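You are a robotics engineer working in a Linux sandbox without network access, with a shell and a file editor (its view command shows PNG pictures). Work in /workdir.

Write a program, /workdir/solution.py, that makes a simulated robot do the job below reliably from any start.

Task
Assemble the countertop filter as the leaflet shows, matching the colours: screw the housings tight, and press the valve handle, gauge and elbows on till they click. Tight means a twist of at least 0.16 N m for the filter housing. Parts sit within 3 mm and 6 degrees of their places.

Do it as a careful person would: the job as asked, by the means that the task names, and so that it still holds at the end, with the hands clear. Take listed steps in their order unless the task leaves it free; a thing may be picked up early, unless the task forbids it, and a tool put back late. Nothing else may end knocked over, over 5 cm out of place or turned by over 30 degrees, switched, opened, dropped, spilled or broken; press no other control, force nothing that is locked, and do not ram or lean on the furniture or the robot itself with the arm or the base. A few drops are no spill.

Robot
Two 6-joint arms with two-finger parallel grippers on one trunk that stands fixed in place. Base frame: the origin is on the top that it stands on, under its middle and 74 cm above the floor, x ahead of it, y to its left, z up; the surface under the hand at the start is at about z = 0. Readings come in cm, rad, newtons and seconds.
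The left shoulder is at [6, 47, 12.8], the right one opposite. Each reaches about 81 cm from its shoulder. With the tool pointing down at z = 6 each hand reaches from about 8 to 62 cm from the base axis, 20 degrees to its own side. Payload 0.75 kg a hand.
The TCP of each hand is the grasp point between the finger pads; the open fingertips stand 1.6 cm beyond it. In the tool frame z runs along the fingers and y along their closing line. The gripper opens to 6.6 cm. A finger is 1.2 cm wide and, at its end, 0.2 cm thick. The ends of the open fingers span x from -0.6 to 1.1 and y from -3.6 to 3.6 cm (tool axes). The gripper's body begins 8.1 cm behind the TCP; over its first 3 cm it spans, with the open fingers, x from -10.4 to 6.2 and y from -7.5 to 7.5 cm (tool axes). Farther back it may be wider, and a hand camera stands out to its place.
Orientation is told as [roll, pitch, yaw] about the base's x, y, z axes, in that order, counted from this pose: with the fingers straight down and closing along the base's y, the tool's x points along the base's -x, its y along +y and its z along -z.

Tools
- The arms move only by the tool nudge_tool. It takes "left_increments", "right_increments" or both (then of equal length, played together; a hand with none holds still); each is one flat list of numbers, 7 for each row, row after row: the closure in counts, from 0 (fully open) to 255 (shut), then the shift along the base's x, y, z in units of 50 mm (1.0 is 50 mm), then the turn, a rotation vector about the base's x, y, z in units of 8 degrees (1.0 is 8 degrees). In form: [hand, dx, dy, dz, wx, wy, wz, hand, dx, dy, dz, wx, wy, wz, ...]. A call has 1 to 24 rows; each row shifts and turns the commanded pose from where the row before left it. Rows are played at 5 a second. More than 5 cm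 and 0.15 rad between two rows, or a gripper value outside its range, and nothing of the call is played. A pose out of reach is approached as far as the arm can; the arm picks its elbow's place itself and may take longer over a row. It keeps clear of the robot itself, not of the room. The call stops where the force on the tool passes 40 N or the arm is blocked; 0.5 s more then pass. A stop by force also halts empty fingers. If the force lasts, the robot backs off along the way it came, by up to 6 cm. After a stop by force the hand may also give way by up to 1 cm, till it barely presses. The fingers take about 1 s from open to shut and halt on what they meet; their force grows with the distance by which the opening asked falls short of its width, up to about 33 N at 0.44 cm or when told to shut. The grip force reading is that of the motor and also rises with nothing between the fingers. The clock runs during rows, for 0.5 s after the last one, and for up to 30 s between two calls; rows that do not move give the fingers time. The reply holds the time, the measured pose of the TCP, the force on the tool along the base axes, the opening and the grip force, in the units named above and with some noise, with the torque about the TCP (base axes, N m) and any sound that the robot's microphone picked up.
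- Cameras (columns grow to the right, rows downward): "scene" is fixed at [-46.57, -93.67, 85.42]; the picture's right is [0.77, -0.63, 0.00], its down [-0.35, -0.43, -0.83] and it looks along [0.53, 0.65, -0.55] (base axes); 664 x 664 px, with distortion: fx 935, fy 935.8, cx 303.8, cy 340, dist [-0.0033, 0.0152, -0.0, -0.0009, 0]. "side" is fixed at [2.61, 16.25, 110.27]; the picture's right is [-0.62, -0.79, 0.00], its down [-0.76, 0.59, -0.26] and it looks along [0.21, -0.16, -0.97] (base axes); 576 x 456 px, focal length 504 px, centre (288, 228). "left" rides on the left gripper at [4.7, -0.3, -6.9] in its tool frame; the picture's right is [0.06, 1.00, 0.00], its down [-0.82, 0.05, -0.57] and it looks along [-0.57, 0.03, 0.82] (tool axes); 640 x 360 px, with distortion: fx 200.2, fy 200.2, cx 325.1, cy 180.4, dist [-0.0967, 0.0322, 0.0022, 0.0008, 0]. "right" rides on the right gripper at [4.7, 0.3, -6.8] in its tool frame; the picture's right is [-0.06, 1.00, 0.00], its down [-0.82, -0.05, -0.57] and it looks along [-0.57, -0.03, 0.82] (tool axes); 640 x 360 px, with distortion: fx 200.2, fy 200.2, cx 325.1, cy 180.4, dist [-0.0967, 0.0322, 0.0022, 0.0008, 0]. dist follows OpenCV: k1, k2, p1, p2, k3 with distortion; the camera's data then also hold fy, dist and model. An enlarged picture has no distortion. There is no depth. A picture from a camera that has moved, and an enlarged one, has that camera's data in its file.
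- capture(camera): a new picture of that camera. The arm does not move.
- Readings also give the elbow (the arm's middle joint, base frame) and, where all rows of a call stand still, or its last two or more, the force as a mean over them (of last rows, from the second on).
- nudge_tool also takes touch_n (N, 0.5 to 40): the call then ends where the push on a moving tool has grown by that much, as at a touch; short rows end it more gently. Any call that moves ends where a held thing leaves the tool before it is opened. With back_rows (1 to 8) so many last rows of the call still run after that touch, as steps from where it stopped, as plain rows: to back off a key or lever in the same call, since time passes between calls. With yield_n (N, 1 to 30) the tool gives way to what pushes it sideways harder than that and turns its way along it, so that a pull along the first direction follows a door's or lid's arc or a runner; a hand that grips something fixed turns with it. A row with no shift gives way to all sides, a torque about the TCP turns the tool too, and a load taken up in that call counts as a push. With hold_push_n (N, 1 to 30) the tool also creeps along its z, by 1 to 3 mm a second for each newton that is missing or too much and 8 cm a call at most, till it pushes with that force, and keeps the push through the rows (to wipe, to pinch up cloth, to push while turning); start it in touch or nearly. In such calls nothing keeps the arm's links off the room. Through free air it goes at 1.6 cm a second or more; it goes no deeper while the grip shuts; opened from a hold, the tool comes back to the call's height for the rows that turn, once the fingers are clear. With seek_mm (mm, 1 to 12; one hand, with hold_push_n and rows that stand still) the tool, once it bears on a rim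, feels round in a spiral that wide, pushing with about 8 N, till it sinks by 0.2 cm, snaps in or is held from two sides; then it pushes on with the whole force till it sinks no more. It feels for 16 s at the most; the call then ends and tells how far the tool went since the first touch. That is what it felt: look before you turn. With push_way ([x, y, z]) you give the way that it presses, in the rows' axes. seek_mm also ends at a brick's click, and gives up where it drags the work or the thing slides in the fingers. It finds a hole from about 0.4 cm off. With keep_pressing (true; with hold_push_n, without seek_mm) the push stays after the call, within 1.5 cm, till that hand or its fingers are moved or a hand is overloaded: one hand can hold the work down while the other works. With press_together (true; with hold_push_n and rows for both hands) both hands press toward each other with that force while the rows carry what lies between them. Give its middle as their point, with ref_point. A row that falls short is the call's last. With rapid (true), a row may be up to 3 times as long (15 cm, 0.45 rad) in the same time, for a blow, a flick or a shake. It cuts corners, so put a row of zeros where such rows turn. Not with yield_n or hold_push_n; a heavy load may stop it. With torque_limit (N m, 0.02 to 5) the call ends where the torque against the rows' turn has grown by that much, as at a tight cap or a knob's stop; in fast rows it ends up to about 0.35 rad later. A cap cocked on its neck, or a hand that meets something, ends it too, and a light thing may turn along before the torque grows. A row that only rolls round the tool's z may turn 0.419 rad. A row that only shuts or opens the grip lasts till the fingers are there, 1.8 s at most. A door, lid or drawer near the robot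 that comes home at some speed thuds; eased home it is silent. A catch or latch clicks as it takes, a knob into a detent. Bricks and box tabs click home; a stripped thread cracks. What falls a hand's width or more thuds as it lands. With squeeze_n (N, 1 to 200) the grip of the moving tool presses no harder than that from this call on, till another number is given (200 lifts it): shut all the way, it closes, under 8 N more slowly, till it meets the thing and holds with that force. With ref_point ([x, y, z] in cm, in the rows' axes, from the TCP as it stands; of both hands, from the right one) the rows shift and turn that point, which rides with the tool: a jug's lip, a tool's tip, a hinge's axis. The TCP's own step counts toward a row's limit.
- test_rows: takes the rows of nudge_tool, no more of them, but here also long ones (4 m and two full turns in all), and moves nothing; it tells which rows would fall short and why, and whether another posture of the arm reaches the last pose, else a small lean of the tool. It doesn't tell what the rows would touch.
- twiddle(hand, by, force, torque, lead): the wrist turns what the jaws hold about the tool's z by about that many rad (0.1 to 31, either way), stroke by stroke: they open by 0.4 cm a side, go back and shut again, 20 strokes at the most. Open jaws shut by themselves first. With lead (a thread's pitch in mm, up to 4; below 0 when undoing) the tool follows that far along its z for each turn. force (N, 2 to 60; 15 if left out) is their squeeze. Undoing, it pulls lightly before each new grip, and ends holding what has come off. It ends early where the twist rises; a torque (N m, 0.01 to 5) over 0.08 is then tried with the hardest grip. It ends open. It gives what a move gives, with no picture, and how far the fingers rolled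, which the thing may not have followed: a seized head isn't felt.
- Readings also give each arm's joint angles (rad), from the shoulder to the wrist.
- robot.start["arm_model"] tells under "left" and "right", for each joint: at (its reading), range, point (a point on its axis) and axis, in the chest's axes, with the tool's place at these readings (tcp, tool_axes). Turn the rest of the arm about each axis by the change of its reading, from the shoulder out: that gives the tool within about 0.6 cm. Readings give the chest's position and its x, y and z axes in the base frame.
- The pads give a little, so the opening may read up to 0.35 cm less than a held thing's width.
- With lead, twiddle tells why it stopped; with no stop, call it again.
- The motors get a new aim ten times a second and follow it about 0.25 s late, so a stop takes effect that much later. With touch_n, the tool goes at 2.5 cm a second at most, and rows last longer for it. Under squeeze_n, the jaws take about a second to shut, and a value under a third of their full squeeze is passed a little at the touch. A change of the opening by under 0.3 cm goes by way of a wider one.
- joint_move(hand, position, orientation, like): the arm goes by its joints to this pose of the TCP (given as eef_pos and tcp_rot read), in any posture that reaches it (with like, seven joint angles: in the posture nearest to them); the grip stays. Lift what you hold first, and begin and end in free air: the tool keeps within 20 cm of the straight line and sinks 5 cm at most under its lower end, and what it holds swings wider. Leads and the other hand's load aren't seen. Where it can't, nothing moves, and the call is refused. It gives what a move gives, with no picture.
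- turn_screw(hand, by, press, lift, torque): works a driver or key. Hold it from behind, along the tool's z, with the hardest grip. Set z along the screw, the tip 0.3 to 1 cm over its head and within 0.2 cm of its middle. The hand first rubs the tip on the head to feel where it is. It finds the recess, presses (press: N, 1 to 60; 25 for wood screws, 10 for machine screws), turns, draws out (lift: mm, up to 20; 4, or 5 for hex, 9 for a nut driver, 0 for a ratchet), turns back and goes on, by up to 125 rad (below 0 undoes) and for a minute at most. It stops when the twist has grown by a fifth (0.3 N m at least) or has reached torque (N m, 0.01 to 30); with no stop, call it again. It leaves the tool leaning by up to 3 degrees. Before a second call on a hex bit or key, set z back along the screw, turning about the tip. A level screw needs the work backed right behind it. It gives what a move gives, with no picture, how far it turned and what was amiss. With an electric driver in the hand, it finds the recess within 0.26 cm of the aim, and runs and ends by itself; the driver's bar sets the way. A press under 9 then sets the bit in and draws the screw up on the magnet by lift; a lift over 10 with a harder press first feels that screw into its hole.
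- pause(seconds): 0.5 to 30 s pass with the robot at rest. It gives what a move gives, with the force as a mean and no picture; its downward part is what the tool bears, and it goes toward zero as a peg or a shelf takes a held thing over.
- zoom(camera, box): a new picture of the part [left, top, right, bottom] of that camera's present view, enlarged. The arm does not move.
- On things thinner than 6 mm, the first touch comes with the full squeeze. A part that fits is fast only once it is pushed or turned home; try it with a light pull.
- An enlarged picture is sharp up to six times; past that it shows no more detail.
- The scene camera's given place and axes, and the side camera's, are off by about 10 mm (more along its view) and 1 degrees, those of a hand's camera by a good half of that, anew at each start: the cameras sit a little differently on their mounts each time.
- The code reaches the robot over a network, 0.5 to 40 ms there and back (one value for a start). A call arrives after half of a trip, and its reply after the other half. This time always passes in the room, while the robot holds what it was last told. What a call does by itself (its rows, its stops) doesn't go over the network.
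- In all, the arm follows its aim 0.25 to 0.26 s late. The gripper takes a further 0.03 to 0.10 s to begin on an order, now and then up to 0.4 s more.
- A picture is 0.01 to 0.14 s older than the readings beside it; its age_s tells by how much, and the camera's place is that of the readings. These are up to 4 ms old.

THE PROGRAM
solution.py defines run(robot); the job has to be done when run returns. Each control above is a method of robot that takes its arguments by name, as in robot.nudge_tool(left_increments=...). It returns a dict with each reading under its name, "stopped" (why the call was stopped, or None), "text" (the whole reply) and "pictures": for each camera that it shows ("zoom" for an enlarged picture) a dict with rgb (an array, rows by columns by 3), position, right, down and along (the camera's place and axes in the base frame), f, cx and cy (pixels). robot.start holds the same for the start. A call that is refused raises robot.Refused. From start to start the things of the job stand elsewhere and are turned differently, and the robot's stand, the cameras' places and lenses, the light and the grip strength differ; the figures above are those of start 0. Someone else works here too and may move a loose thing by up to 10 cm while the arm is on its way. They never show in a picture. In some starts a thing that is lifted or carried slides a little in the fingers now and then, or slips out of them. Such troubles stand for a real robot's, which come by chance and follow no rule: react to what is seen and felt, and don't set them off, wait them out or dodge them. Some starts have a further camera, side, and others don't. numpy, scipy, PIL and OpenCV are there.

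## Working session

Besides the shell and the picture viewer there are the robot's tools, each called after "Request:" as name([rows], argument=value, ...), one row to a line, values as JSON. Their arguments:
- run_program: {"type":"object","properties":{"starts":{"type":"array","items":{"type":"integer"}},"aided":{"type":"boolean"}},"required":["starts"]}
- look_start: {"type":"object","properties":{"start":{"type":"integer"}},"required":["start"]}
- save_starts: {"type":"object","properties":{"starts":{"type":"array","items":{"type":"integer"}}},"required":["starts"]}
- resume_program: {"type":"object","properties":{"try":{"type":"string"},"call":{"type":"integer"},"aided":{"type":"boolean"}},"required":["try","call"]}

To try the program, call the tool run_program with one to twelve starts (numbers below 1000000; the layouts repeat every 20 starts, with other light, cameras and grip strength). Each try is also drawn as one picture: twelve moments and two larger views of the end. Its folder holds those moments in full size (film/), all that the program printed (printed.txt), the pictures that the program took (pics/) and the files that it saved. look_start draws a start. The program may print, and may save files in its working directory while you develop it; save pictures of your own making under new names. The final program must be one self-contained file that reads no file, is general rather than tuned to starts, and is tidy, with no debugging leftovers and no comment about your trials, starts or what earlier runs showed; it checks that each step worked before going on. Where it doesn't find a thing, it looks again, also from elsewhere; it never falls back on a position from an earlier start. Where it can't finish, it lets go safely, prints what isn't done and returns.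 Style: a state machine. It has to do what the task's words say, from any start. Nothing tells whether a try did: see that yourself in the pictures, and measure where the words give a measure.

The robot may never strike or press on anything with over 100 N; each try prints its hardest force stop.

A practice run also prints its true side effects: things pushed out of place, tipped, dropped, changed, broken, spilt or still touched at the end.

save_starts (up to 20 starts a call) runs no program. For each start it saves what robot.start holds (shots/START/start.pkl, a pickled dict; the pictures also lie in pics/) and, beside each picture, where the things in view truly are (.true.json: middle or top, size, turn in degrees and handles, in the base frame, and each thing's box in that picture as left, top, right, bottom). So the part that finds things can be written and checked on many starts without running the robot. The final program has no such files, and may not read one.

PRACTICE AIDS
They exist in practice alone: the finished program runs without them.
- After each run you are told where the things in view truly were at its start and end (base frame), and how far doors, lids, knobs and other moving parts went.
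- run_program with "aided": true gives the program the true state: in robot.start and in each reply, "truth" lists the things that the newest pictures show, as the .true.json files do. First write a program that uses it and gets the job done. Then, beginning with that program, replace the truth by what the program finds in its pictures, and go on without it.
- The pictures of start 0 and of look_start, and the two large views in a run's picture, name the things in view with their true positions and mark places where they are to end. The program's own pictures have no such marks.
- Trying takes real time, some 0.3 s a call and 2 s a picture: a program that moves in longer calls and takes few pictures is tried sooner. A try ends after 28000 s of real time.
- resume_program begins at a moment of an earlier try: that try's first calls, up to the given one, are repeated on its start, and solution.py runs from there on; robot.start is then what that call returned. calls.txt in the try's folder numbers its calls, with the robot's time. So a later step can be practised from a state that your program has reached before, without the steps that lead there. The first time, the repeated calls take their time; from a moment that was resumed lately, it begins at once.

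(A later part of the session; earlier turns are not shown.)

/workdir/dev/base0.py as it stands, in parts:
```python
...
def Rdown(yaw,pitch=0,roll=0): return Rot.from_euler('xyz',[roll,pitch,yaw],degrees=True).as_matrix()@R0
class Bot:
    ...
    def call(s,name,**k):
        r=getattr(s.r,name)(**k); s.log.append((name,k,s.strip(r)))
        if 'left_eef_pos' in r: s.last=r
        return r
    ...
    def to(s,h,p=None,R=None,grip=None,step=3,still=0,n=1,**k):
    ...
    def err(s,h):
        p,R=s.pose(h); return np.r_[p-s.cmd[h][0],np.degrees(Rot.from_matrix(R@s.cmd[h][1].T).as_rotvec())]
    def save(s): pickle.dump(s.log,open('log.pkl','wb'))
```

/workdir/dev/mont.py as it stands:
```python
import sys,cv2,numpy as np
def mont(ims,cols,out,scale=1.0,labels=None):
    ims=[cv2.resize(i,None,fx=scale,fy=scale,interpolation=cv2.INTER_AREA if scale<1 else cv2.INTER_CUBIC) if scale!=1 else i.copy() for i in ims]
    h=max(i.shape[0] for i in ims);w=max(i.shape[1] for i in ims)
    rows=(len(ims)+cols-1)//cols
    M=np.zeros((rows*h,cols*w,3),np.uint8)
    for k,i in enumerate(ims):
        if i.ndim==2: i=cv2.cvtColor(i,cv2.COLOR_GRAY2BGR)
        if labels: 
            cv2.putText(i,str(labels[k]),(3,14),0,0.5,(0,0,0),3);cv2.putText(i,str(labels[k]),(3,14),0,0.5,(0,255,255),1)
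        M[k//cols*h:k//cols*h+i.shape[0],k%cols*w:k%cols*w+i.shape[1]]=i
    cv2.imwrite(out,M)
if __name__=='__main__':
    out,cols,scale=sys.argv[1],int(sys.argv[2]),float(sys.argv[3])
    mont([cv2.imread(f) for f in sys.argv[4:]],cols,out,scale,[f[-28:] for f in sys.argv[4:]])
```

```bash
cd /workdir; D=$(ls -d runs/* | tail -1); ls $D; head -66 $D/printed.txt | tr -s ' '
```

```text
calls.txt
film
film.png
log.pkl
pics
printed.txt
solution.py
/workdir/runs/005_start13 ['.link', 'solution.py', 'printed.txt', 'pics'] True
[-0.14 1.28 0.2 0.278 0.805 2.531]
still [32.87 -1.73 16.37] [-0.13 1.27 0.37 -0.026 0.609 2.473] [-1.7, 3.6, -0.2]
still [32.87 -1.74 16.37] [-0.13 1.26 0.37 -0.115 0.68 2.473] [-1.5, 3.5, -0.4]
still [32.87 -1.74 16.37] [-0.13 1.26 0.37 -0.115 0.68 2.473] [-1.7, 4.2, -1.3]
0 1 [32.9 -1.8 16.46] [-0.2 1.2 0.46 -0.187 0.591 2.415] [-0.2, 1.6, -0.2] [1.063, 0.951, 0.0, 0.244, 0.012, 1.95, 0.41]
0 1 [32.91 -1.82 16.45] [-0.29 1.18 0.45 -0.276 0.663 2.416] [-0.1, 0.1, 0.6] [1.063, 0.955, 0.0, 0.237, 0.012, 1.953, 0.41]
0 1 [32.92 -1.81 16.35] [-0.38 1.19 0.35 -0.105 0.6 2.186] [-1.0, 1.8, 0.2] [1.063, 0.944, 0.0, 0.258, 0.012, 1.941, 0.407]
0 1 [32.98 -1.94 16.17] [-0.42 1.06 0.17 -0.266 0.583 2.129] [0.3, -0.3, -0.2] [1.063, 0.967, 0.0, 0.22, 0.012, 1.957, 0.405]
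0 1 [33.01 -1.93 15.78] [-0.49 1.07 -0.22 0.121 0.787 2.073] [1.4, -1.1, 0.1] [1.063, 0.976, 0.0, 0.22, 0.012, 1.957, 0.405]
0 1 [33.01 -1.93 15.77] [-0.59 1.07 -0.23 0.121 0.787 2.073] [0.0, -0.5, -1.0] [1.063, 0.976, 0.0, 0.22, 0.012, 1.957, 0.405]
0 1 [33.03 -1.98 15.41] [-0.67 1.02 -0.59 0.354 0.893 2.015] [0.3, -0.6, -1.1] [1.063, 0.984, 0.0, 0.213, 0.012, 1.958, 0.403]
0 1 [33.04 -1.95 15.41] [-0.76 1.05 -0.59 0.391 0.937 1.901] [0.2, -0.2, -0.5] [1.063, 0.979, 0.0, 0.222, 0.012, 1.955, 0.401]
0 -1 [33.04 -1.95 15.42] [-0.66 1.05 -0.58 0.391 0.937 1.901] [-0.1, -0.5, 0.5] [1.061, 0.979, 0.0, 0.222, 0.012, 1.955, 0.401]
0 -1 [33.03 -1.95 15.26] [-0.57 1.05 -0.74 0.58 1.079 1.901] [0.2, -1.8, -1.6] [1.061, 0.99, 0.0, 0.209, 0.012, 1.962, 0.401]
0 -1 [33.01 -1.89 15.26] [-0.49 1.11 -0.74 0.704 1.052 2.014] [0.2, 0.0, -0.3] [1.061, 0.981, 0.0, 0.227, 0.012, 1.957, 0.401]
0 -1 [32.98 -1.8 15.61] [-0.42 1.2 -0.39 0.625 1.043 1.9 ] [-1.2, 0.9, -0.4] [1.061, 0.965, 0.0, 0.244, 0.012, 1.951, 0.401]
0 -1 [32.97 -1.82 15.68] [-0.33 1.18 -0.32 0.552 0.954 1.9 ] [-0.8, 1.1, -0.6] [1.061, 0.965, 0.0, 0.243, 0.012, 1.951, 0.401]
0 -1 [32.95 -1.79 14.74] [-0.25 1.21 -1.26 1.207 1.308 2.011] [3.4, -5.1, 0.3] [1.061, 0.932, 0.0, 0.342, 0.012, 1.897, 0.401]
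0 -1 [32.94 -1.76 14.89] [-0.16 1.24 -1.11 1.01 1.247 2.013] [3.5, -6.8, 0.6] [1.061, 0.918, 0.0, 0.363, 0.012, 1.885, 0.401]
0 -1 [32.91 -1.72 14.89] [-0.09 1.28 -1.11 0.848 1.23 2.014] [3.7, -8.1, 1.3] [1.063, 0.908, 0.0, 0.384, 0.012, 1.874, 0.401]
0 -1 [32.77 -1.66 14.89] [-0.13 1.34 -1.11 0.937 1.158 2.013] [2.1, -4.1, -0.2] [1.063, 0.89, 0.0, 0.417, 0.012, 1.859, 0.403]
0 -1 [32.66 -1.63 14.91] [-0.14 1.37 -1.09 1.082 1.336 2.013] [2.6, -3.0, -0.6] [1.065, 0.89, 0.0, 0.415, 0.012, 1.864, 0.405]
0 -1 [32.54 -1.71 14.9 ] [-0.16 1.29 -1.1 0.938 1.157 1.955] [4.8, -8.9, 1.4] [1.068, 0.881, 0.0, 0.433, 0.012, 1.852, 0.407]
0 -1 [32.45 -1.63 14.94] [-0.15 1.37 -1.06 1.082 1.336 2.013] [0.3, 1.6, -1.6] [1.068, 0.88, 0.0, 0.438, 0.012, 1.854, 0.408]
1 1 [32.42 -1.62 14.95] [-0.18 1.28 -1.05 0.848 1.23 2.014] [4.1, -6.9, 0.4] [1.068, 0.864, 0.0, 0.464, 0.012, 1.836, 0.408]
1 1 [32.41 -1.62 14.94] [-0.19 1.18 -1.06 0.848 1.23 2.014] [4.7, -8.5, 1.9] [1.068, 0.864, 0.0, 0.464, 0.012, 1.836, 0.408]
1 1 [32.35 -1.51 14.94] [-0.25 1.19 -1.06 0.848 1.23 2.014] [5.5, -9.0, 2.0] [1.07, 0.85, 0.0, 0.492, 0.012, 1.824, 0.408]
1 1 [32.3 -1.4 14.93] [-0.3 1.2 -1.07 1.01 1.247 2.013] [5.0, -9.1, 2.3] [1.07, 0.838, 0.0, 0.517, 0.012, 1.813, 0.408]
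1 1 [32.21 -1.3 15.03] [-0.39 1.2 -0.97 0.847 1.231 2.129] [5.3, -8.7, 1.6] [1.07, 0.824, 0.0, 0.539, 0.012, 1.801, 0.408]
1 1 [32.21 -1.3 15.05] [-0.39 1.1 -0.95 0.847 1.231 2.129] [3.8, -6.7, 1.8] [1.07, 0.824, 0.0, 0.539, 0.012, 1.801, 0.408]
1 1 [32.18 -1.21 15.02] [-0.42 1.09 -0.98 0.847 1.231 2.129] [5.2, -9.1, 1.5] [1.07, 0.817, 0.0, 0.552, 0.012, 1.798, 0.408]
1 1 [32.13 -1.15 15.02] [-0.47 1.05 -0.98 1.009 1.247 2.07 ] [4.7, -9.9, 1.4] [1.07, 0.81, 0.0, 0.565, 0.012, 1.791, 0.408]
1 -1 [32.13 -1.15 15.03] [-0.47 1.15 -0.97 0.936 1.159 2.127] [3.4, -5.2, 0.6] [1.07, 0.81, 0.0, 0.567, 0.012, 1.791, 0.408]
1 -1 [32.12 -1.12 15.34] [-0.48 1.28 -0.66 0.82 1.105 2.071] [-2.5, 4.3, -2.2] [1.07, 0.806, 0.0, 0.56, 0.012, 1.796, 0.408]
1 -1 [32.17 -1.17 15.86] [-0.43 1.33 -0.14 0.193 0.876 2.016] [-3.7, 6.4, -3.3] [1.07, 0.806, 0.0, 0.543, 0.012, 1.803, 0.408]
1 -1 [32.19 -1.22 16.12] [-0.41 1.38 0.12 -0.04 0.77 2.015] [-3.8, 7.4, -2.6] [1.07, 0.806, 0.0, 0.534, 0.012, 1.808, 0.408]
1 -1 [32.25 -1.31 16.1 ] [-0.35 1.39 0.1 -0.04 0.77 2.015] [-4.0, 8.3, -3.1] [1.07, 0.817, 0.0, 0.517, 0.012, 1.815, 0.408]
1 -1 [32.26 -1.39 16.15] [-0.34 1.41 0.15 -0.076 0.725 2.015] [-4.7, 7.8, -3.8] [1.07, 0.827, 0.0, 0.494, 0.012, 1.826, 0.408]
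1 -1 [32.35 -1.51 16.17] [-0.25 1.39 0.17 0.049 0.698 2.015] [-4.6, 7.3, -2.8] [1.07, 0.843, 0.0, 0.464, 0.012, 1.841, 0.408]
1 -1 [32.36 -1.54 16.14] [-0.24 1.46 0.14 0.049 0.698 2.015] [-4.5, 7.1, -2.7] [1.07, 0.846, 0.0, 0.461, 0.012, 1.843, 0.408]
1 -1 [32.42 -1.64 16.05] [-0.18 1.46 0.05 0.049 0.698 2.015] [-4.0, 6.4, -1.9] [1.07, 0.86, 0.0, 0.435, 0.012, 1.854, 0.408]
1 -1 [32.4 -1.72 16.08] [-0.2 1.48 0.08 0.049 0.698 2.015] [-3.4, 7.9, -1.5] [1.07, 0.873, 0.0, 0.41, 0.012, 1.868, 0.41]
1 -1 [32.43 -1.86 16.19] [-0.17 1.44 0.19 0.049 0.698 2.015] [-3.5, 6.2, -1.2] [1.072, 0.894, 0.0, 0.365, 0.012, 1.89, 0.412]
1 -1 [32.43 -1.88 16.21] [-0.17 1.52 0.21 0.049 0.698 2.015] [-3.4, 6.3, -1.3] [1.072, 0.895, 0.0, 0.361, 0.012, 1.89, 0.412]
2 1 [32.43 -2. 16.26] [-0.17 1.4 0.16 0.013 0.653 2.015] [-2.4, 4.9, -0.3] [1.072, 0.929, 0.0, 0.295, 0.012, 1.925, 0.412]
2 1 [32.43 -2.03 15.89] [-0.17 1.37 -0.31 0.282 0.804 2.015] [-0.5, 0.9, -0.4] [1.073, 0.93, 0.0, 0.305, 0.012, 1.918, 0.414]
2 1 [32.35 -1.95 16.23] [-0.25 1.45 -0.07 0.354 0.893 2.015] [-2.0, 3.7, 0.3] [1.073, 0.951, 0.0, 0.25, 0.012, 1.955, 0.414]
2 1 [32.41 -2.09 16.52] [-0.19 1.31 0.12 -0.381 0.53 1.957] [1.2, -0.8, 1.5] [1.073, 0.955, 0.0, 0.234, 0.012, 1.955, 0.414]
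2 1 [32.4 -2.08 16.49] [-0.2 1.32 -0.01 -0.22 0.547 1.957] [0.7, -1.0, 1.4] [1.073, 0.956, 0.0, 0.232, 0.012, 1.955, 0.414]
2 1 [32.42 -2.09 16.01] [-0.18 1.31 -0.59 0.121 0.787 2.015] [1.0, -0.6, -1.0] [1.073, 0.974, 0.0, 0.215, 0.012, 1.963, 0.414]
2 1 [32.37 -2.06 15.91] [-0.23 1.34 -0.79 0.515 0.91 2.014] [1.4, -0.8, -0.1] [1.073, 0.969, 0.0, 0.229, 0.012, 1.962, 0.414]
2 1 [32.37 -2.06 15.92] [-0.23 1.34 -0.88 0.515 0.91 2.014] [0.7, -1.6, -1.0] [1.073, 0.969, 0.0, 0.229, 0.012, 1.962, 0.414]
2 -1 [32.36 -2.06 15.93] [-0.24 1.34 -0.77 0.515 0.91 2.014] [0.9, -1.0, -1.3] [1.073, 0.969, 0.0, 0.229, 0.012, 1.962, 0.414]
2 -1 [32.38 -2.11 15.9 ] [-0.22 1.29 -0.7 0.354 0.893 2.015] [1.1, -0.2, -2.3] [1.073, 0.974, 0.0, 0.218, 0.012, 1.965, 0.414]
2 -1 [32.33 -2.01 16.33] [-0.27 1.39 -0.17 0.085 0.742 2.015] [0.4, 2.2, 0.2] [1.073, 0.935, 0.0, 0.278, 0.012, 1.936, 0.414]
2 -1 [32.36 -2.06 15.07] [-0.24 1.34 -1.33 1.01 1.247 2.013] [3.3, -6.0, 0.7] [1.073, 0.937, 0.0, 0.319, 0.012, 1.911, 0.414]
2 -1 [32.34 -2.02 15.07] [-0.26 1.38 -1.23 0.937 1.158 2.013] [4.2, -7.1, 0.4] [1.073, 0.916, 0.0, 0.36, 0.012, 1.89, 0.414]
2 -1 [32.32 -2.04 14.96] [-0.28 1.36 -1.24 0.937 1.158 2.013] [3.9, -7.1, 1.1] [1.073, 0.916, 0.0, 0.365, 0.012, 1.887, 0.414]
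2 -1 [32.31 -2.03 14.83] [-0.29 1.37 -1.27 0.937 1.158 2.013] [3.2, -7.3, 0.8] [1.073, 0.901, 0.0, 0.4, 0.012, 1.866, 0.414]
2 -1 [32.3 -2.02 14.81] [-0.3 1.38 -1.19 0.937 1.158 2.013] [3.9, -6.4, 0.8] [1.073, 0.899, 0.0, 0.403, 0.012, 1.864, 0.414]
2 -1 [32.32 -2.04 14.6 ] [-0.28 1.36 -1.3 0.937 1.158 2.013] [5.6, -8.5, 1.9] [1.073, 0.897, 0.0, 0.414, 0.012, 1.855, 0.414]
2 -1 [32.31 -2. 14.49] [-0.29 1.4 -1.31 0.966 1.283 1.956] [5.5, -8.7, 1.7] [1.073, 0.888, 0.0, 0.436, 0.012, 1.843, 0.414]
2 -1 [32.31 -2. 14.43] [-0.29 1.4 -1.27 0.937 1.158 2.013] [4.7, -9.3, 1.2] [1.073, 0.885, 0.0, 0.443, 0.012, 1.838, 0.414]
2 -1 [32.31 -2.05 14.33] [-0.29 1.35 -1.27 0.937 1.158 2.013] [5.0, -8.8, 0.6] [1.075, 0.885, 0.0, 0.447, 0.012, 1.834, 0.414]
26.419591903686523 49.9
```

```bash
cd /workdir; cat dev/base0.py - > solution.py <<'E'
def run(robot):
    b=Bot(robot); t0=time.time()
    b.to('left',[30,42,28],Rdown(0))
    h='right'
    for p,R in (([34,-8,16],Rdown(0)),([36,-10,12],Rdown(50)),([33,-6,11],Rdown(180)),([37,-12,12],Rdown(90,-30)),([33,-10,9],Rdown(0,-25))):
        b.to(h,p,R,still=3); print(b.err(h))
        b.call('capture',camera=h)
        b.call('zoom',camera=h,box=[160,0,480,180])
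    b.to(h,[34,-8,12],Rdown(0),grip=255,still=5)
    b.call('capture',camera=h)
    b.call('zoom',camera=h,box=[240,100,400,190])
    b.to(h,grip=128,still=5); print(b.last['right_width'])
    b.call('capture',camera=h)
    b.to(h,grip=0,still=5)
    b.call('zoom',camera=h,box=[220,90,420,202])
    b.save()
E
```

```text
(no output)
```

Request:
run_program(starts=[13], aided=true)

```text
start 13: the program ran to its end; ended at 25 s after 23 calls; force stops 0; side effects: none; picture: runs/006_start13/film.png
truly, at the start (base frame, cm): filter foot middle [34.5, -6.5, 2.7], turned -90.0 degrees; sediment cartridge middle [30.5, 28.5, 4.5], turned -179.0 degrees; carbon cartridge middle [19.3, 24.9, 4.1], turned -172.0 degrees; ceramic cartridge middle [52.3, 20.3, 4.1], turned 141.0 degrees; filter housing middle [20.5, -14.9, 4.7], turned 61.0 degrees; filter housing middle [36.3, -47.7, 5.1], turned 166.0 degrees; filter housing middle [35.8, -34.8, 5.1], turned -66.0 degrees; valve handle middle [47.1, -11.4, 0.8], turned 98.0 degrees; pressure gauge middle [16.9, 0.1, 1.4], turned 152.0 degrees; red elbow middle [23.5, 9.2, 1.6], turned 123.0 degrees; blue elbow middle [46.1, 33.8, 2.0], turned -137.0 degrees; teal parts tray middle [35.5, 24.0, 0.7], turned -90.0 degrees; filter leaflet middle [62.2, -7.9, 13.3], turned -91.0 degrees; beige parts tray middle [34.6, -39.8, 0.6], turned -95.0 degrees
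truly, at the end (base frame, cm): filter foot middle [34.5, -6.5, 2.7], turned -90.0 degrees; sediment cartridge middle [30.5, 28.5, 4.5], turned -179.0 degrees; carbon cartridge middle [19.3, 24.9, 4.1], turned -172.0 degrees; ceramic cartridge middle [52.3, 20.3, 4.1], turned 141.0 degrees; filter housing middle [20.5, -14.9, 4.7], turned 61.0 degrees; filter housing middle [36.3, -47.7, 5.1], turned 166.0 degrees; filter housing middle [35.8, -34.8, 5.1], turned -66.0 degrees; valve handle middle [47.1, -11.4, 0.8], turned 98.0 degrees; pressure gauge middle [16.9, 0.1, 1.4], turned 152.0 degrees; red elbow middle [23.5, 9.2, 1.6], turned 123.0 degrees; blue elbow middle [46.1, 33.8, 2.0], turned -137.0 degrees; filter leaflet middle [62.2, -7.9, 13.3], turned -91.0 degrees; beige parts tray middle [34.6, -39.8, 0.6], turned -95.0 degrees; teal parts tray middle [35.5, 24.0, 0.7], turned -90.0 degrees
[-0.04  -0.21   0.52   0.572 -0.516 -0.112]
[-0.18  -0.03   0.33   0.626  0.746  0.019]
[-0.11  -0.55  -0.01  -2.053  1.787 -0.575]
[-0.44  -0.12  -0.6   -0.38   2.088  1.323]
[-0.32  -0.58   0.04  -0.259 -0.097  0.394]
3.3
```

```bash
cd /workdir; D=$(ls -d runs/* | tail -1); python3 dev/mont.py v/a.png 3 1 $(ls $D/pics/*.png | grep -v 000_)
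```

```text
(no output)
```

View /workdir/v/a.png

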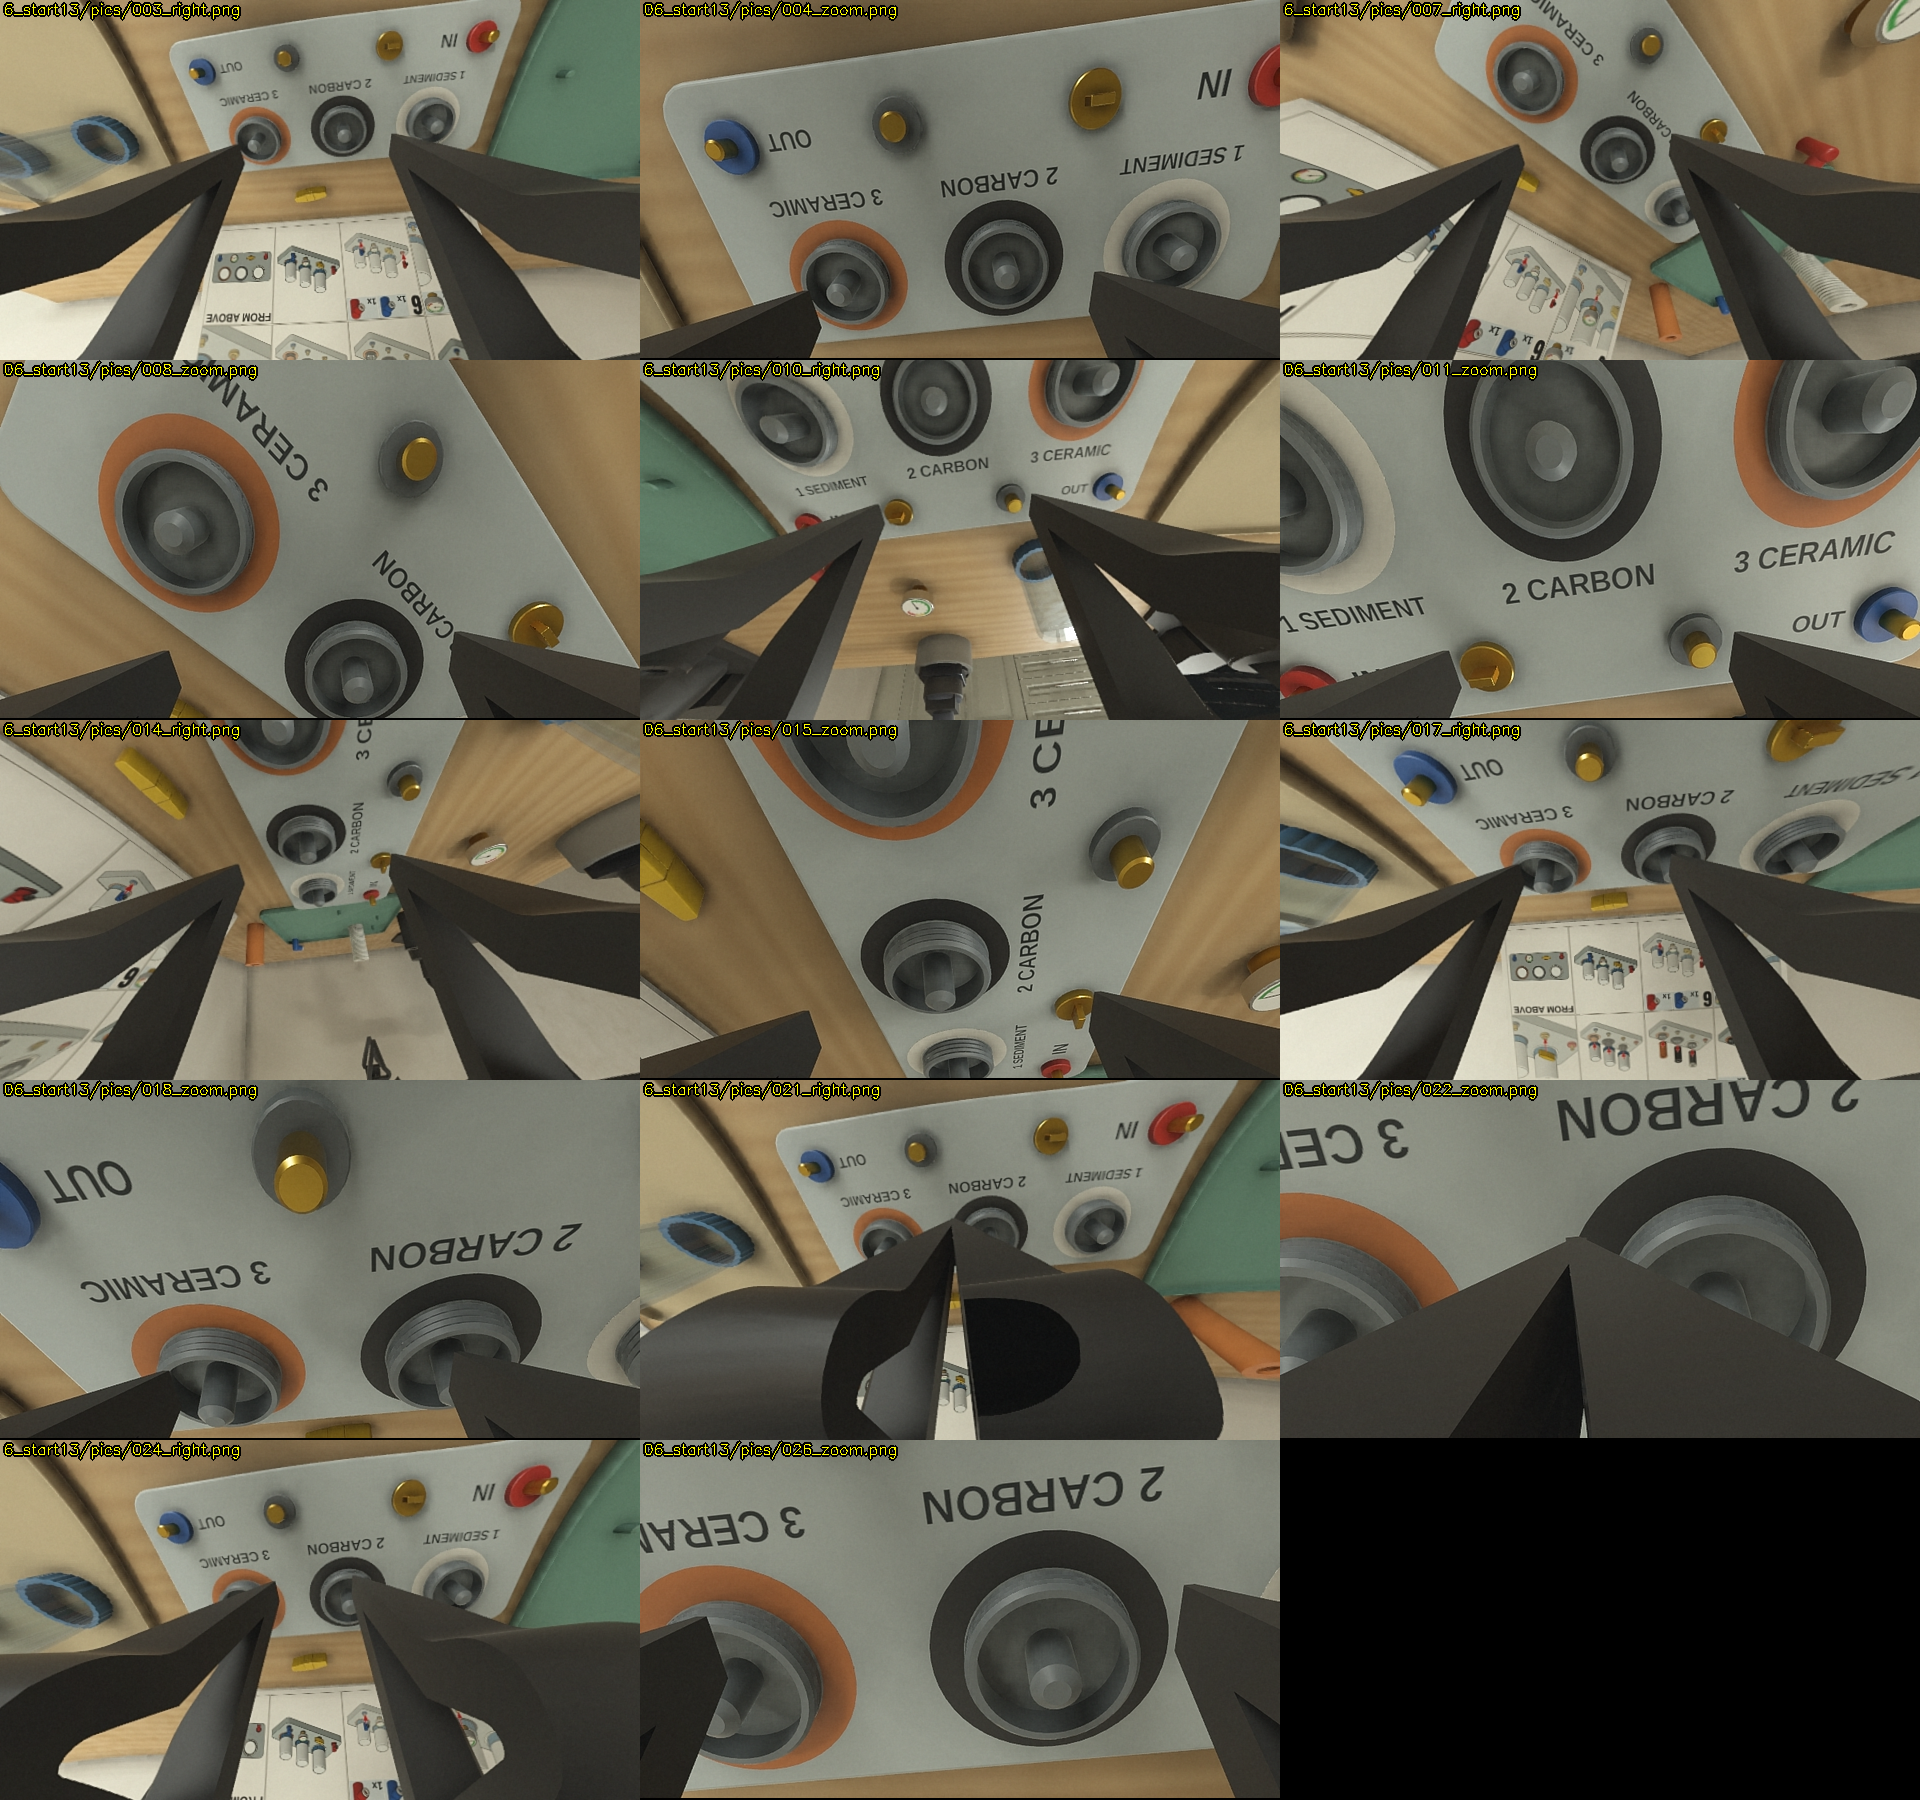

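```bash
cd /workdir; cat > dev/geo.py <<'E'
import json,numpy as np,cv2,pickle,glob
from scipy.spatial.transform import Rotation as Rot
from scipy.optimize import least_squares
from mont import mont
np.set_printoptions(precision=3,suppress=True,linewidth=200)
class V:
    def __init__(s,f):
        s.f=f; j=json.load(open(f[:-4]+'.json')); s.j=j; s.im=cv2.imread(f)
        s.K=np.array([[j['f'],0,j['cx']],[0,j.get('fy',j['f']),j['cy']],[0,0,1.]]); s.d=np.array(j.get('dist',[0]*5),float)
        R=np.array([j['right'],j['down'],j['along']]).T; s.R=Rot.from_matrix(R).as_matrix(); s.p=np.array(j['position'])
        s.fl=cv2.GaussianBlur(s.im.astype(np.float32),(0,0),0.6)
    def proj(s,P):
        x=P[:,0]/P[:,2];y=P[:,1]/P[:,2];r=x*x+y*y;k1,k2,p1,p2,k3=s.d;g=1+k1*r+k2*r*r
        return np.c_[(x*g+2*p1*x*y+p2*(r+2*x*x))*s.K[0,0]+s.K[0,2],(y*g+p1*(r+2*y*y)+2*p2*x*y)*s.K[1,1]+s.K[1,2]]
    def plane(s,uv,z):
        n=cv2.undistortPoints(np.array(uv,float).reshape(-1,1,2),s.K,s.d).reshape(-1,2); d=np.c_[n,np.ones(len(n))]@s.R.T
        return s.p+d*((z-s.p[2])/d[:,2])[:,None]
    def edge(s,uv,n,rng):
        t=np.arange(-rng-1,rng+1.01,0.25); P=(uv[:,None]+t[None,:,None]*n[:,None]).astype(np.float32)
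        pr=cv2.remap(s.fl,P[...,0],P[...,1],cv2.INTER_CUBIC,borderMode=cv2.BORDER_REPLICATE)
        g=np.linalg.norm(pr[:,6:]-pr[:,:-6],axis=2); t=t[3:-3]; k=g.argmax(1); ok=(k>0)&(k<len(t)-1); k=np.clip(k,1,len(t)-2); i=np.arange(len(k))
        a,b,c=g[i,k-1],g[i,k],g[i,k+1]
        return t[k]+0.25*0.5*(a-c)/np.minimum(a-2*b+c,-1e-6),b*ok
E
cat > dev/g1.py <<'E'
from geo import *
v=V('../runs/002_start15/pics/002_zoom.png')
pts=[(518,291),(389,386),(257,481),(487,159),(376,237),(246,328),(128,411),(257+62,481),(487+20,159),(300,228),(420,470)]
P=v.plane(pts,3.0); a=np.arctan2(*(P[2]-P[0])[[1,0]]); R=Rot.from_euler('z',a).as_matrix(); print(np.degrees(a)); print((P-P[1])@R)
import subprocess
for f in ['004_zoom','022_zoom','026_zoom','003_right']: print(open(f'../runs/006_start13/pics/{f}.json').read())
mont([cv2.imread(f) for f in sorted(glob.glob('../runs/004_start15/pics/01*png'))]+[cv2.resize(cv2.imread('../runs/006_start13/pics/015_zoom.png')[40:320,200:540],None,fx=1.9,fy=1.9,interpolation=cv2.INTER_CUBIC)],3,'../v/a.png',0.7)
E
cd dev; python3 g1.py
```

```text
118.26845221252478
[[ -8.891  -0.047   0.   ]
 [  0.      0.      0.   ]
 [  8.768  -0.047   0.   ]
 [-12.287  -6.984   0.   ]
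 [ -4.554  -7.025   0.   ]
 [  4.258  -7.087   0.   ]
 [ 12.061  -7.125   0.   ]
 [  6.13    1.881   0.   ]
 [-13.18   -6.33    0.   ]
 [ -1.51   -9.891   0.   ]
 [  1.469   4.561   0.   ]]
{"position": [29.18, -7.97, 23.39], "right": [0.062, 0.998, 0.0117], "down": [0.8114, -0.0573, 0.5818], "along": [0.5813, -0.0266, -0.8133], "f": 366.7, "cx": 330.8, "cy": 359.1, "age_s": 0.037}
{"position": [28.62, -7.93, 18.9], "right": [0.0544, 0.9985, -0.0016], "down": [0.815, -0.0434, 0.5779], "along": [0.5769, -0.0327, -0.8161], "f": 770.9, "cx": 341.1, "cy": 320.9, "age_s": 0.03}
{"position": [28.64, -7.9, 18.91], "right": [0.0525, 0.9986, 0.0016], "down": [0.8166, -0.0439, 0.5756], "along": [0.5749, -0.0289, -0.8178], "f": 613.5, "cx": 337.4, "cy": 290.8, "age_s": 0.049}
{"position": [29.18, -7.97, 23.39], "right": [0.062, 0.998, 0.0117], "down": [0.8114, -0.0573, 0.5818], "along": [0.5813, -0.0266, -0.8133], "f": 200.2, "cx": 325.1, "cy": 180.4, "fy": 200.2, "dist": [-0.0967, 0.0322, 0.0022, 0.0008, 0], "model": "radial", "age_s": 0.051}
```

View /workdir/v/a.png

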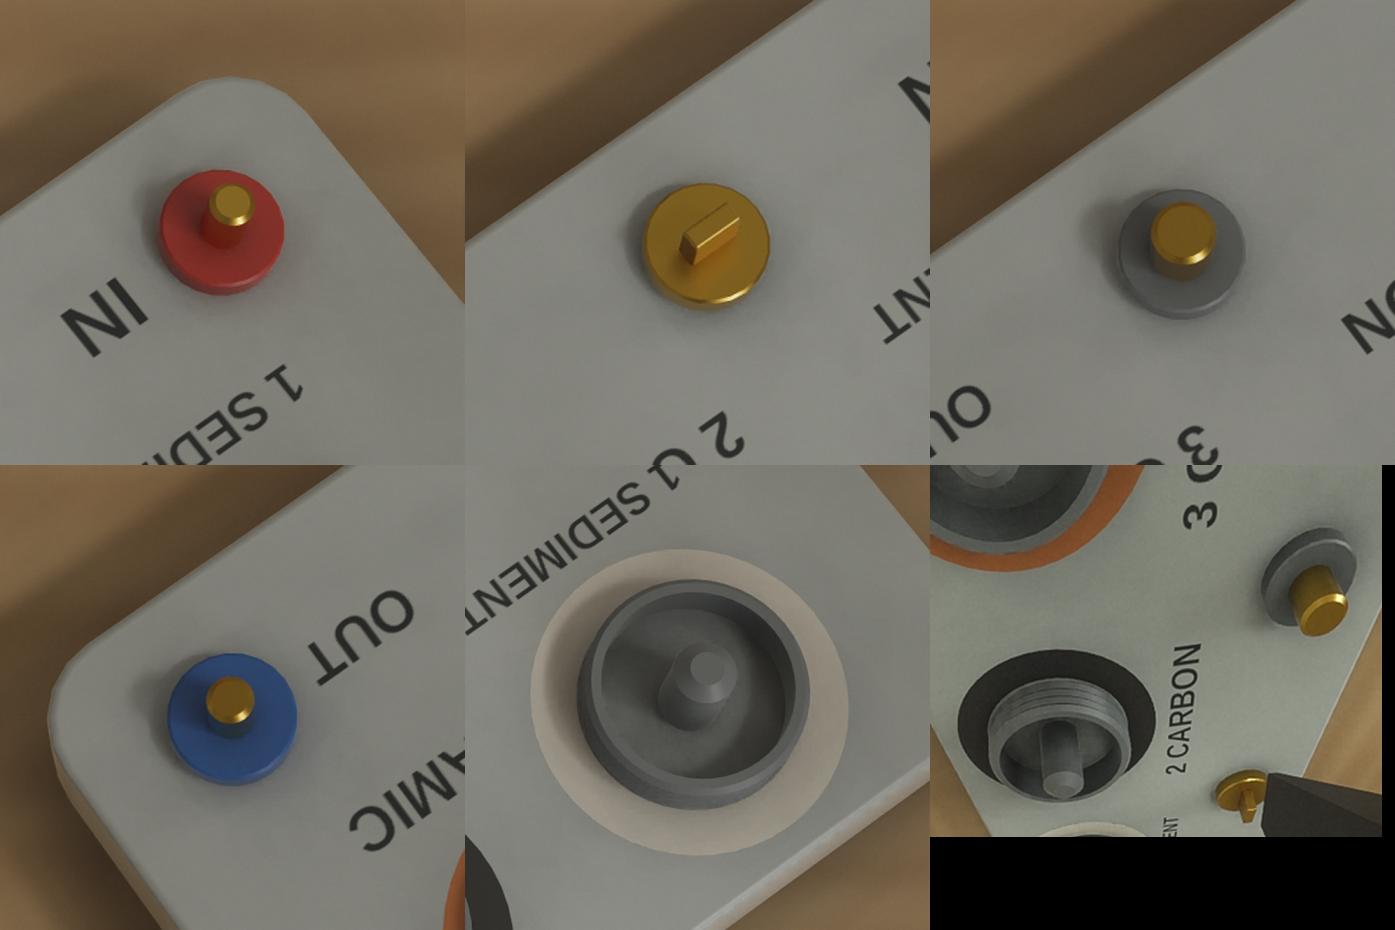

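```bash
cd /workdir/dev; cat >> geo.py <<'E'
A=np.linspace(0,2*np.pi,72,endpoint=False)
def circ(x,y,z,r): return np.c_[x+r*np.cos(A),y+r*np.sin(A),z+0*A]
def lathe(x,y,*zr): return np.vstack([circ(x,y,z,r) for z,r in zr])
def tocam(T,P): return P@Rot.from_rotvec(T[:3]).as_matrix().T+T[3:6]
def sil(v,T,P,step=3):
    C=tocam(T,P)
    if C[:,2].min()<1: return None
    nrm=(C[:,:2]/C[:,2:]).astype(np.float32)
    h=cv2.convexHull(nrm*1000,returnPoints=False).ravel(); h2=np.roll(h,-1)
    L=np.linalg.norm(nrm[h2]-nrm[h],axis=1)*v.K[0,0]; cs=np.r_[0,np.cumsum(L)]; s=np.arange(0,cs[-1],max(step,cs[-1]/600)); k=np.searchsorted(cs,s,'right')-1; t=((s-cs[k])/L[k])[:,None]
    i,j=h[k],h2[k]; Q=C[i]*(1-t)+C[j]*t; uv=v.proj(Q); d=v.proj(Q+1e-3*(C[j]-C[i]))-uv; n=np.c_[d[:,1],-d[:,0]]; n/=np.linalg.norm(n,axis=1)[:,None]+1e-12
    H,W=v.im.shape[:2]; ok=(uv[:,0]>4)&(uv[:,1]>4)&(uv[:,0]<W-5)&(uv[:,1]<H-5)
    return i[ok],j[ok],t[ok],uv[ok],n[ok]
def bundle(views,Ts,par,model,fixed=(),ranges=(6,4,3,2,2),thr=12,cols=3,sc=1,drawonly=None):
    names=[k for k in par if k not in fixed]
    for rng in ranges:
        M=model(par); obs=[]
        for vi,(v,T) in enumerate(zip(views,Ts)):
            for m,P in M.items():
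                s=sil(v,T,P)
                if s is None or not len(s[0]) or m.startswith('_'): continue
                i,j,t,uv,n=s; o,g=v.edge(uv,n,rng); ok=g>thr
                if ok.any(): obs.append((vi,m,i[ok],j[ok],t[ok],(uv+o[:,None]*n)[ok],n[ok]))
        def res(x):
            M=model({**par,**dict(zip(names,x))}); TT=x[len(names):].reshape(-1,6)
            return np.concatenate([((views[vi].proj(tocam(TT[vi],M[m][i]*(1-t)+M[m][j]*t))-uv)*n).sum(1) for vi,m,i,j,t,uv,n in obs]+[(x-x0)*1.0])
        x0=np.r_[[par[k] for k in names],np.ravel(Ts)]
        r=least_squares(res,x0,loss='cauchy',f_scale=rng/5,max_nfev=12,x_scale='jac'); par.update(zip(names,r.x)); Ts=r.x[len(names):].reshape(-1,6)
    print(len(r.fun),np.median(abs(r.fun)),{k:round(float(x),3) for k,x in par.items()})
    ims=[]
    for v,T in zip(views,Ts):
        im=v.im.copy()
        for m,P in model(par).items():
            s=sil(v,T,P,4)
            if s is not None:
                for u in s[3]: im[int(round(u[1])),int(round(u[0]))]=(255,0,255) if m.startswith('_') else (0,255,0)
        ims.append(im)
    mont(ims if drawonly is None else [ims[k] for k in drawonly],cols,'../v/a.png',sc); return par,Ts
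E
cat > g2.py <<'E'
from geo import *
par=dict(s=8.8,ry=2.8,rr=3.4,ex=12.2,vx=4.4,sy=-4.2,dr=1.1,dh=0.4,pr=0.4,ph=1.5,gr=0.55,gh=1.5,cr=1.6,nr=2.3,nh=1.4,ni=2.05,sh=2.8,st=0.35,bl=0.55,bw=0.2,bh=1.4,th=2.6,gdh=0.4,vdh=0.4)
def model(p):
    g=type('P',(),p); M={}
    for k in(-1,0,1):
        M[f'ring{k}']=circ(k*g.s,g.ry,0,g.rr); M[f'neck{k}']=lathe(k*g.s,g.ry,(0,g.nr),(g.nh-0.15,g.nr),(g.nh,g.nr-0.1)); M[f'ni{k}']=circ(k*g.s,g.ry,g.nh,g.ni); M[f'st{k}']=circ(k*g.s,g.ry,g.sh,g.st)
    for k in(-1,1):
        M[f'd{k}']=lathe(k*g.ex,g.sy,(0,g.dr),(g.dh-0.06,g.dr),(g.dh,g.dr-0.06)); M[f'p{k}']=lathe(k*g.ex,g.sy,(g.dh,g.pr),(g.ph-0.1,g.pr),(g.ph,g.pr-0.1))
    M['vd']=lathe(-g.vx,g.sy,(0,g.dr),(g.vdh-0.06,g.dr),(g.vdh,g.dr-0.06))
    M['gp']=lathe(g.vx,g.sy,(g.gdh,g.gr),(g.gh-0.1,g.gr),(g.gh,g.gr-0.1))
    M['bl']=np.array([[-g.vx+a*g.bl,g.sy+b*g.bw,z] for a in(-1,1) for b in(-1,1) for z in(g.vdh,g.bh)])
    M['pl']=np.vstack([lathe(a*(15-g.cr),b*(6.8-g.cr),(-g.th,g.cr),(-0.15,g.cr),(0,g.cr-0.15)) for a in(-1,1) for b in(-1,1)])
    return M
L=dict(W=(-8.8,2.8,0),K=(0,2.8,0),O=(8.8,2.8,0),R=(-12.2,-4.2,.3),V=(-4.4,-4.2,.3),G=(4.4,-4.2,.3),B=(12.2,-4.2,.3))
D='../runs/006_start13/pics/'
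S=[('../runs/002_start15/pics/002_zoom.png',dict(W=(518,291),K=(389,386),O=(257,481),R=(487,159),V=(376,237),G=(246,328),B=(128,411))),
(D+'004_zoom.png',dict(W=(527,238),K=(364,257),O=(208,275),V=(456,98),G=(256,123),B=(91,146))),
(D+'003_right.png',dict(W=(427,118),K=(342,127),O=(260,137),V=(389,45),G=(286,58),B=(202,71),R=(482,36))),
(D+'021_right.png',dict(W=(453,147),K=(349,150),O=(247,155),V=(411,56),G=(280,70),B=(177,86),R=(531,42))),
(D+'024_right.png',dict(W=(451,147),K=(347,150),O=(247,155),V=(408,57),G=(280,71),B=(176,87),R=(527,46))),
(D+'017_right.png',dict(W=(512,114),K=(388,127),O=(265,138),V=(519,17),G=(312,28),B=(145,57))),
(D+'010_right.png',dict(W=(150,57),K=(295,38),O=(452,28),V=(258,151),G=(370,137),B=(468,127),R=(168,165))),
(D+'014_right.png',dict(W=(317,167),K=(306,106),V=(382,141),G=(405,58),R=(372,176))),
]
views=[];Ts=[]
for f,pts in S:
    v=V(f); ok,r,t=cv2.solvePnP(np.array([L[k] for k in pts],float),np.array(list(pts.values()),float),v.K,v.d,flags=cv2.SOLVEPNP_SQPNP); r,t=cv2.solvePnPRefineLM(np.array([L[k] for k in pts],float),np.array(list(pts.values()),float),v.K,v.d,r,t)
    views.append(v);Ts.append(np.r_[r.ravel(),t.ravel()])
sub=lambda p:{k:v for k,v in model(p).items() if k[:2] in('ri','d1','d-','vd','pl')}
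par,Ts=bundle(views,Ts,par,sub,fixed=[k for k in par if k not in('s','ry','rr','ex','vx','sy')],ranges=(8,6,5,4,3,2))
Ts=list(Ts)
for f,k in(('018',5),('011',6),('015',7)): views.append(V(D+f+'_zoom.png'));Ts.append(Ts[k])
par,Ts=bundle(views,Ts,par,model,ranges=(5,4,3,2,2,2),thr=8,drawonly=[1,5,8,9,10,4],cols=2,sc=1.5)
for v,T in zip(views,Ts):
    Rf=Rot.from_rotvec(T[:3]).as_matrix(); print(v.f[-14:],v.p+v.R@T[3:],Rot.from_matrix(v.R@Rf).as_euler('ZYX',degrees=True),-Rf.T@T[3:])
E
time python3 g2.py
```

```text
4917 0.14418071799756682 {'s': 8.806, 'ry': 2.79, 'rr': 3.3, 'ex': 12.205, 'vx': 4.417, 'sy': -4.206, 'dr': 1.1, 'dh': 0.4, 'pr': 0.4, 'ph': 1.5, 'gr': 0.55, 'gh': 1.5, 'cr': 1.6, 'nr': 2.3, 'nh': 1.4, 'ni': 2.05, 'sh': 2.8, 'st': 0.35, 'bl': 0.55, 'bw': 0.2, 'bh': 1.4, 'th': 2.6, 'gdh': 0.4, 'vdh': 0.4}
11216 0.1574665117410069 {'s': 8.8, 'ry': 2.782, 'rr': 3.297, 'ex': 12.186, 'vx': 4.399, 'sy': -4.203, 'dr': 1.093, 'dh': 0.488, 'pr': 0.395, 'ph': 1.788, 'gr': 0.55, 'gh': 1.666, 'cr': 1.665, 'nr': 2.325, 'nh': 1.187, 'ni': 1.99, 'sh': 2.394, 'st': 0.35, 'bl': 0.482, 'bw': 0.188, 'bh': 1.472, 'th': 2.359, 'gdh': 0.482, 'vdh': 0.49}
s/002_zoom.png [19.985 -6.984  2.769] [117.962  -0.388  -0.324] [ 24.55   17.138 108.266]
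s/004_zoom.png [34.039 -6.537  3.582] [-87.256   0.038   1.168] [ 1.186 -4.517 19.905]
/003_right.png [34.018 -6.571  3.574] [-87.257   0.026   1.081] [ 1.157 -4.525 19.906]
/021_right.png [33.912 -6.512  3.606] [-87.119   0.051   1.237] [ 1.137 -5.025 15.407]
/024_right.png [33.911 -6.506  3.596] [-87.127   0.063   1.18 ] [ 1.099 -5.067 15.443]
/017_right.png [33.41  -6.343  3.419] [-86.976  -0.831   0.959] [ 3.657 -7.951  9.964]
/010_right.png [34.983 -5.521  3.555] [-87.153   0.365   0.951] [ 1.095  2.957 14.165]
/014_right.png [34.929 -7.031  3.064] [-87.627  -0.283   2.187] [12.625  1.567 11.923]
s/018_zoom.png [33.418 -6.325  3.424] [-86.972  -0.777   0.855] [ 3.664 -7.978  9.948]
s/011_zoom.png [34.972 -5.526  3.553] [-87.156   0.338   1.009] [ 1.087  2.983 14.163]
s/015_zoom.png [34.65  -6.931  2.748] [-89.392   2.565   2.78 ] [12.063  2.4   12.804]
real	1m56.198s
user	2m14.967s
sys	0m0.240s
```

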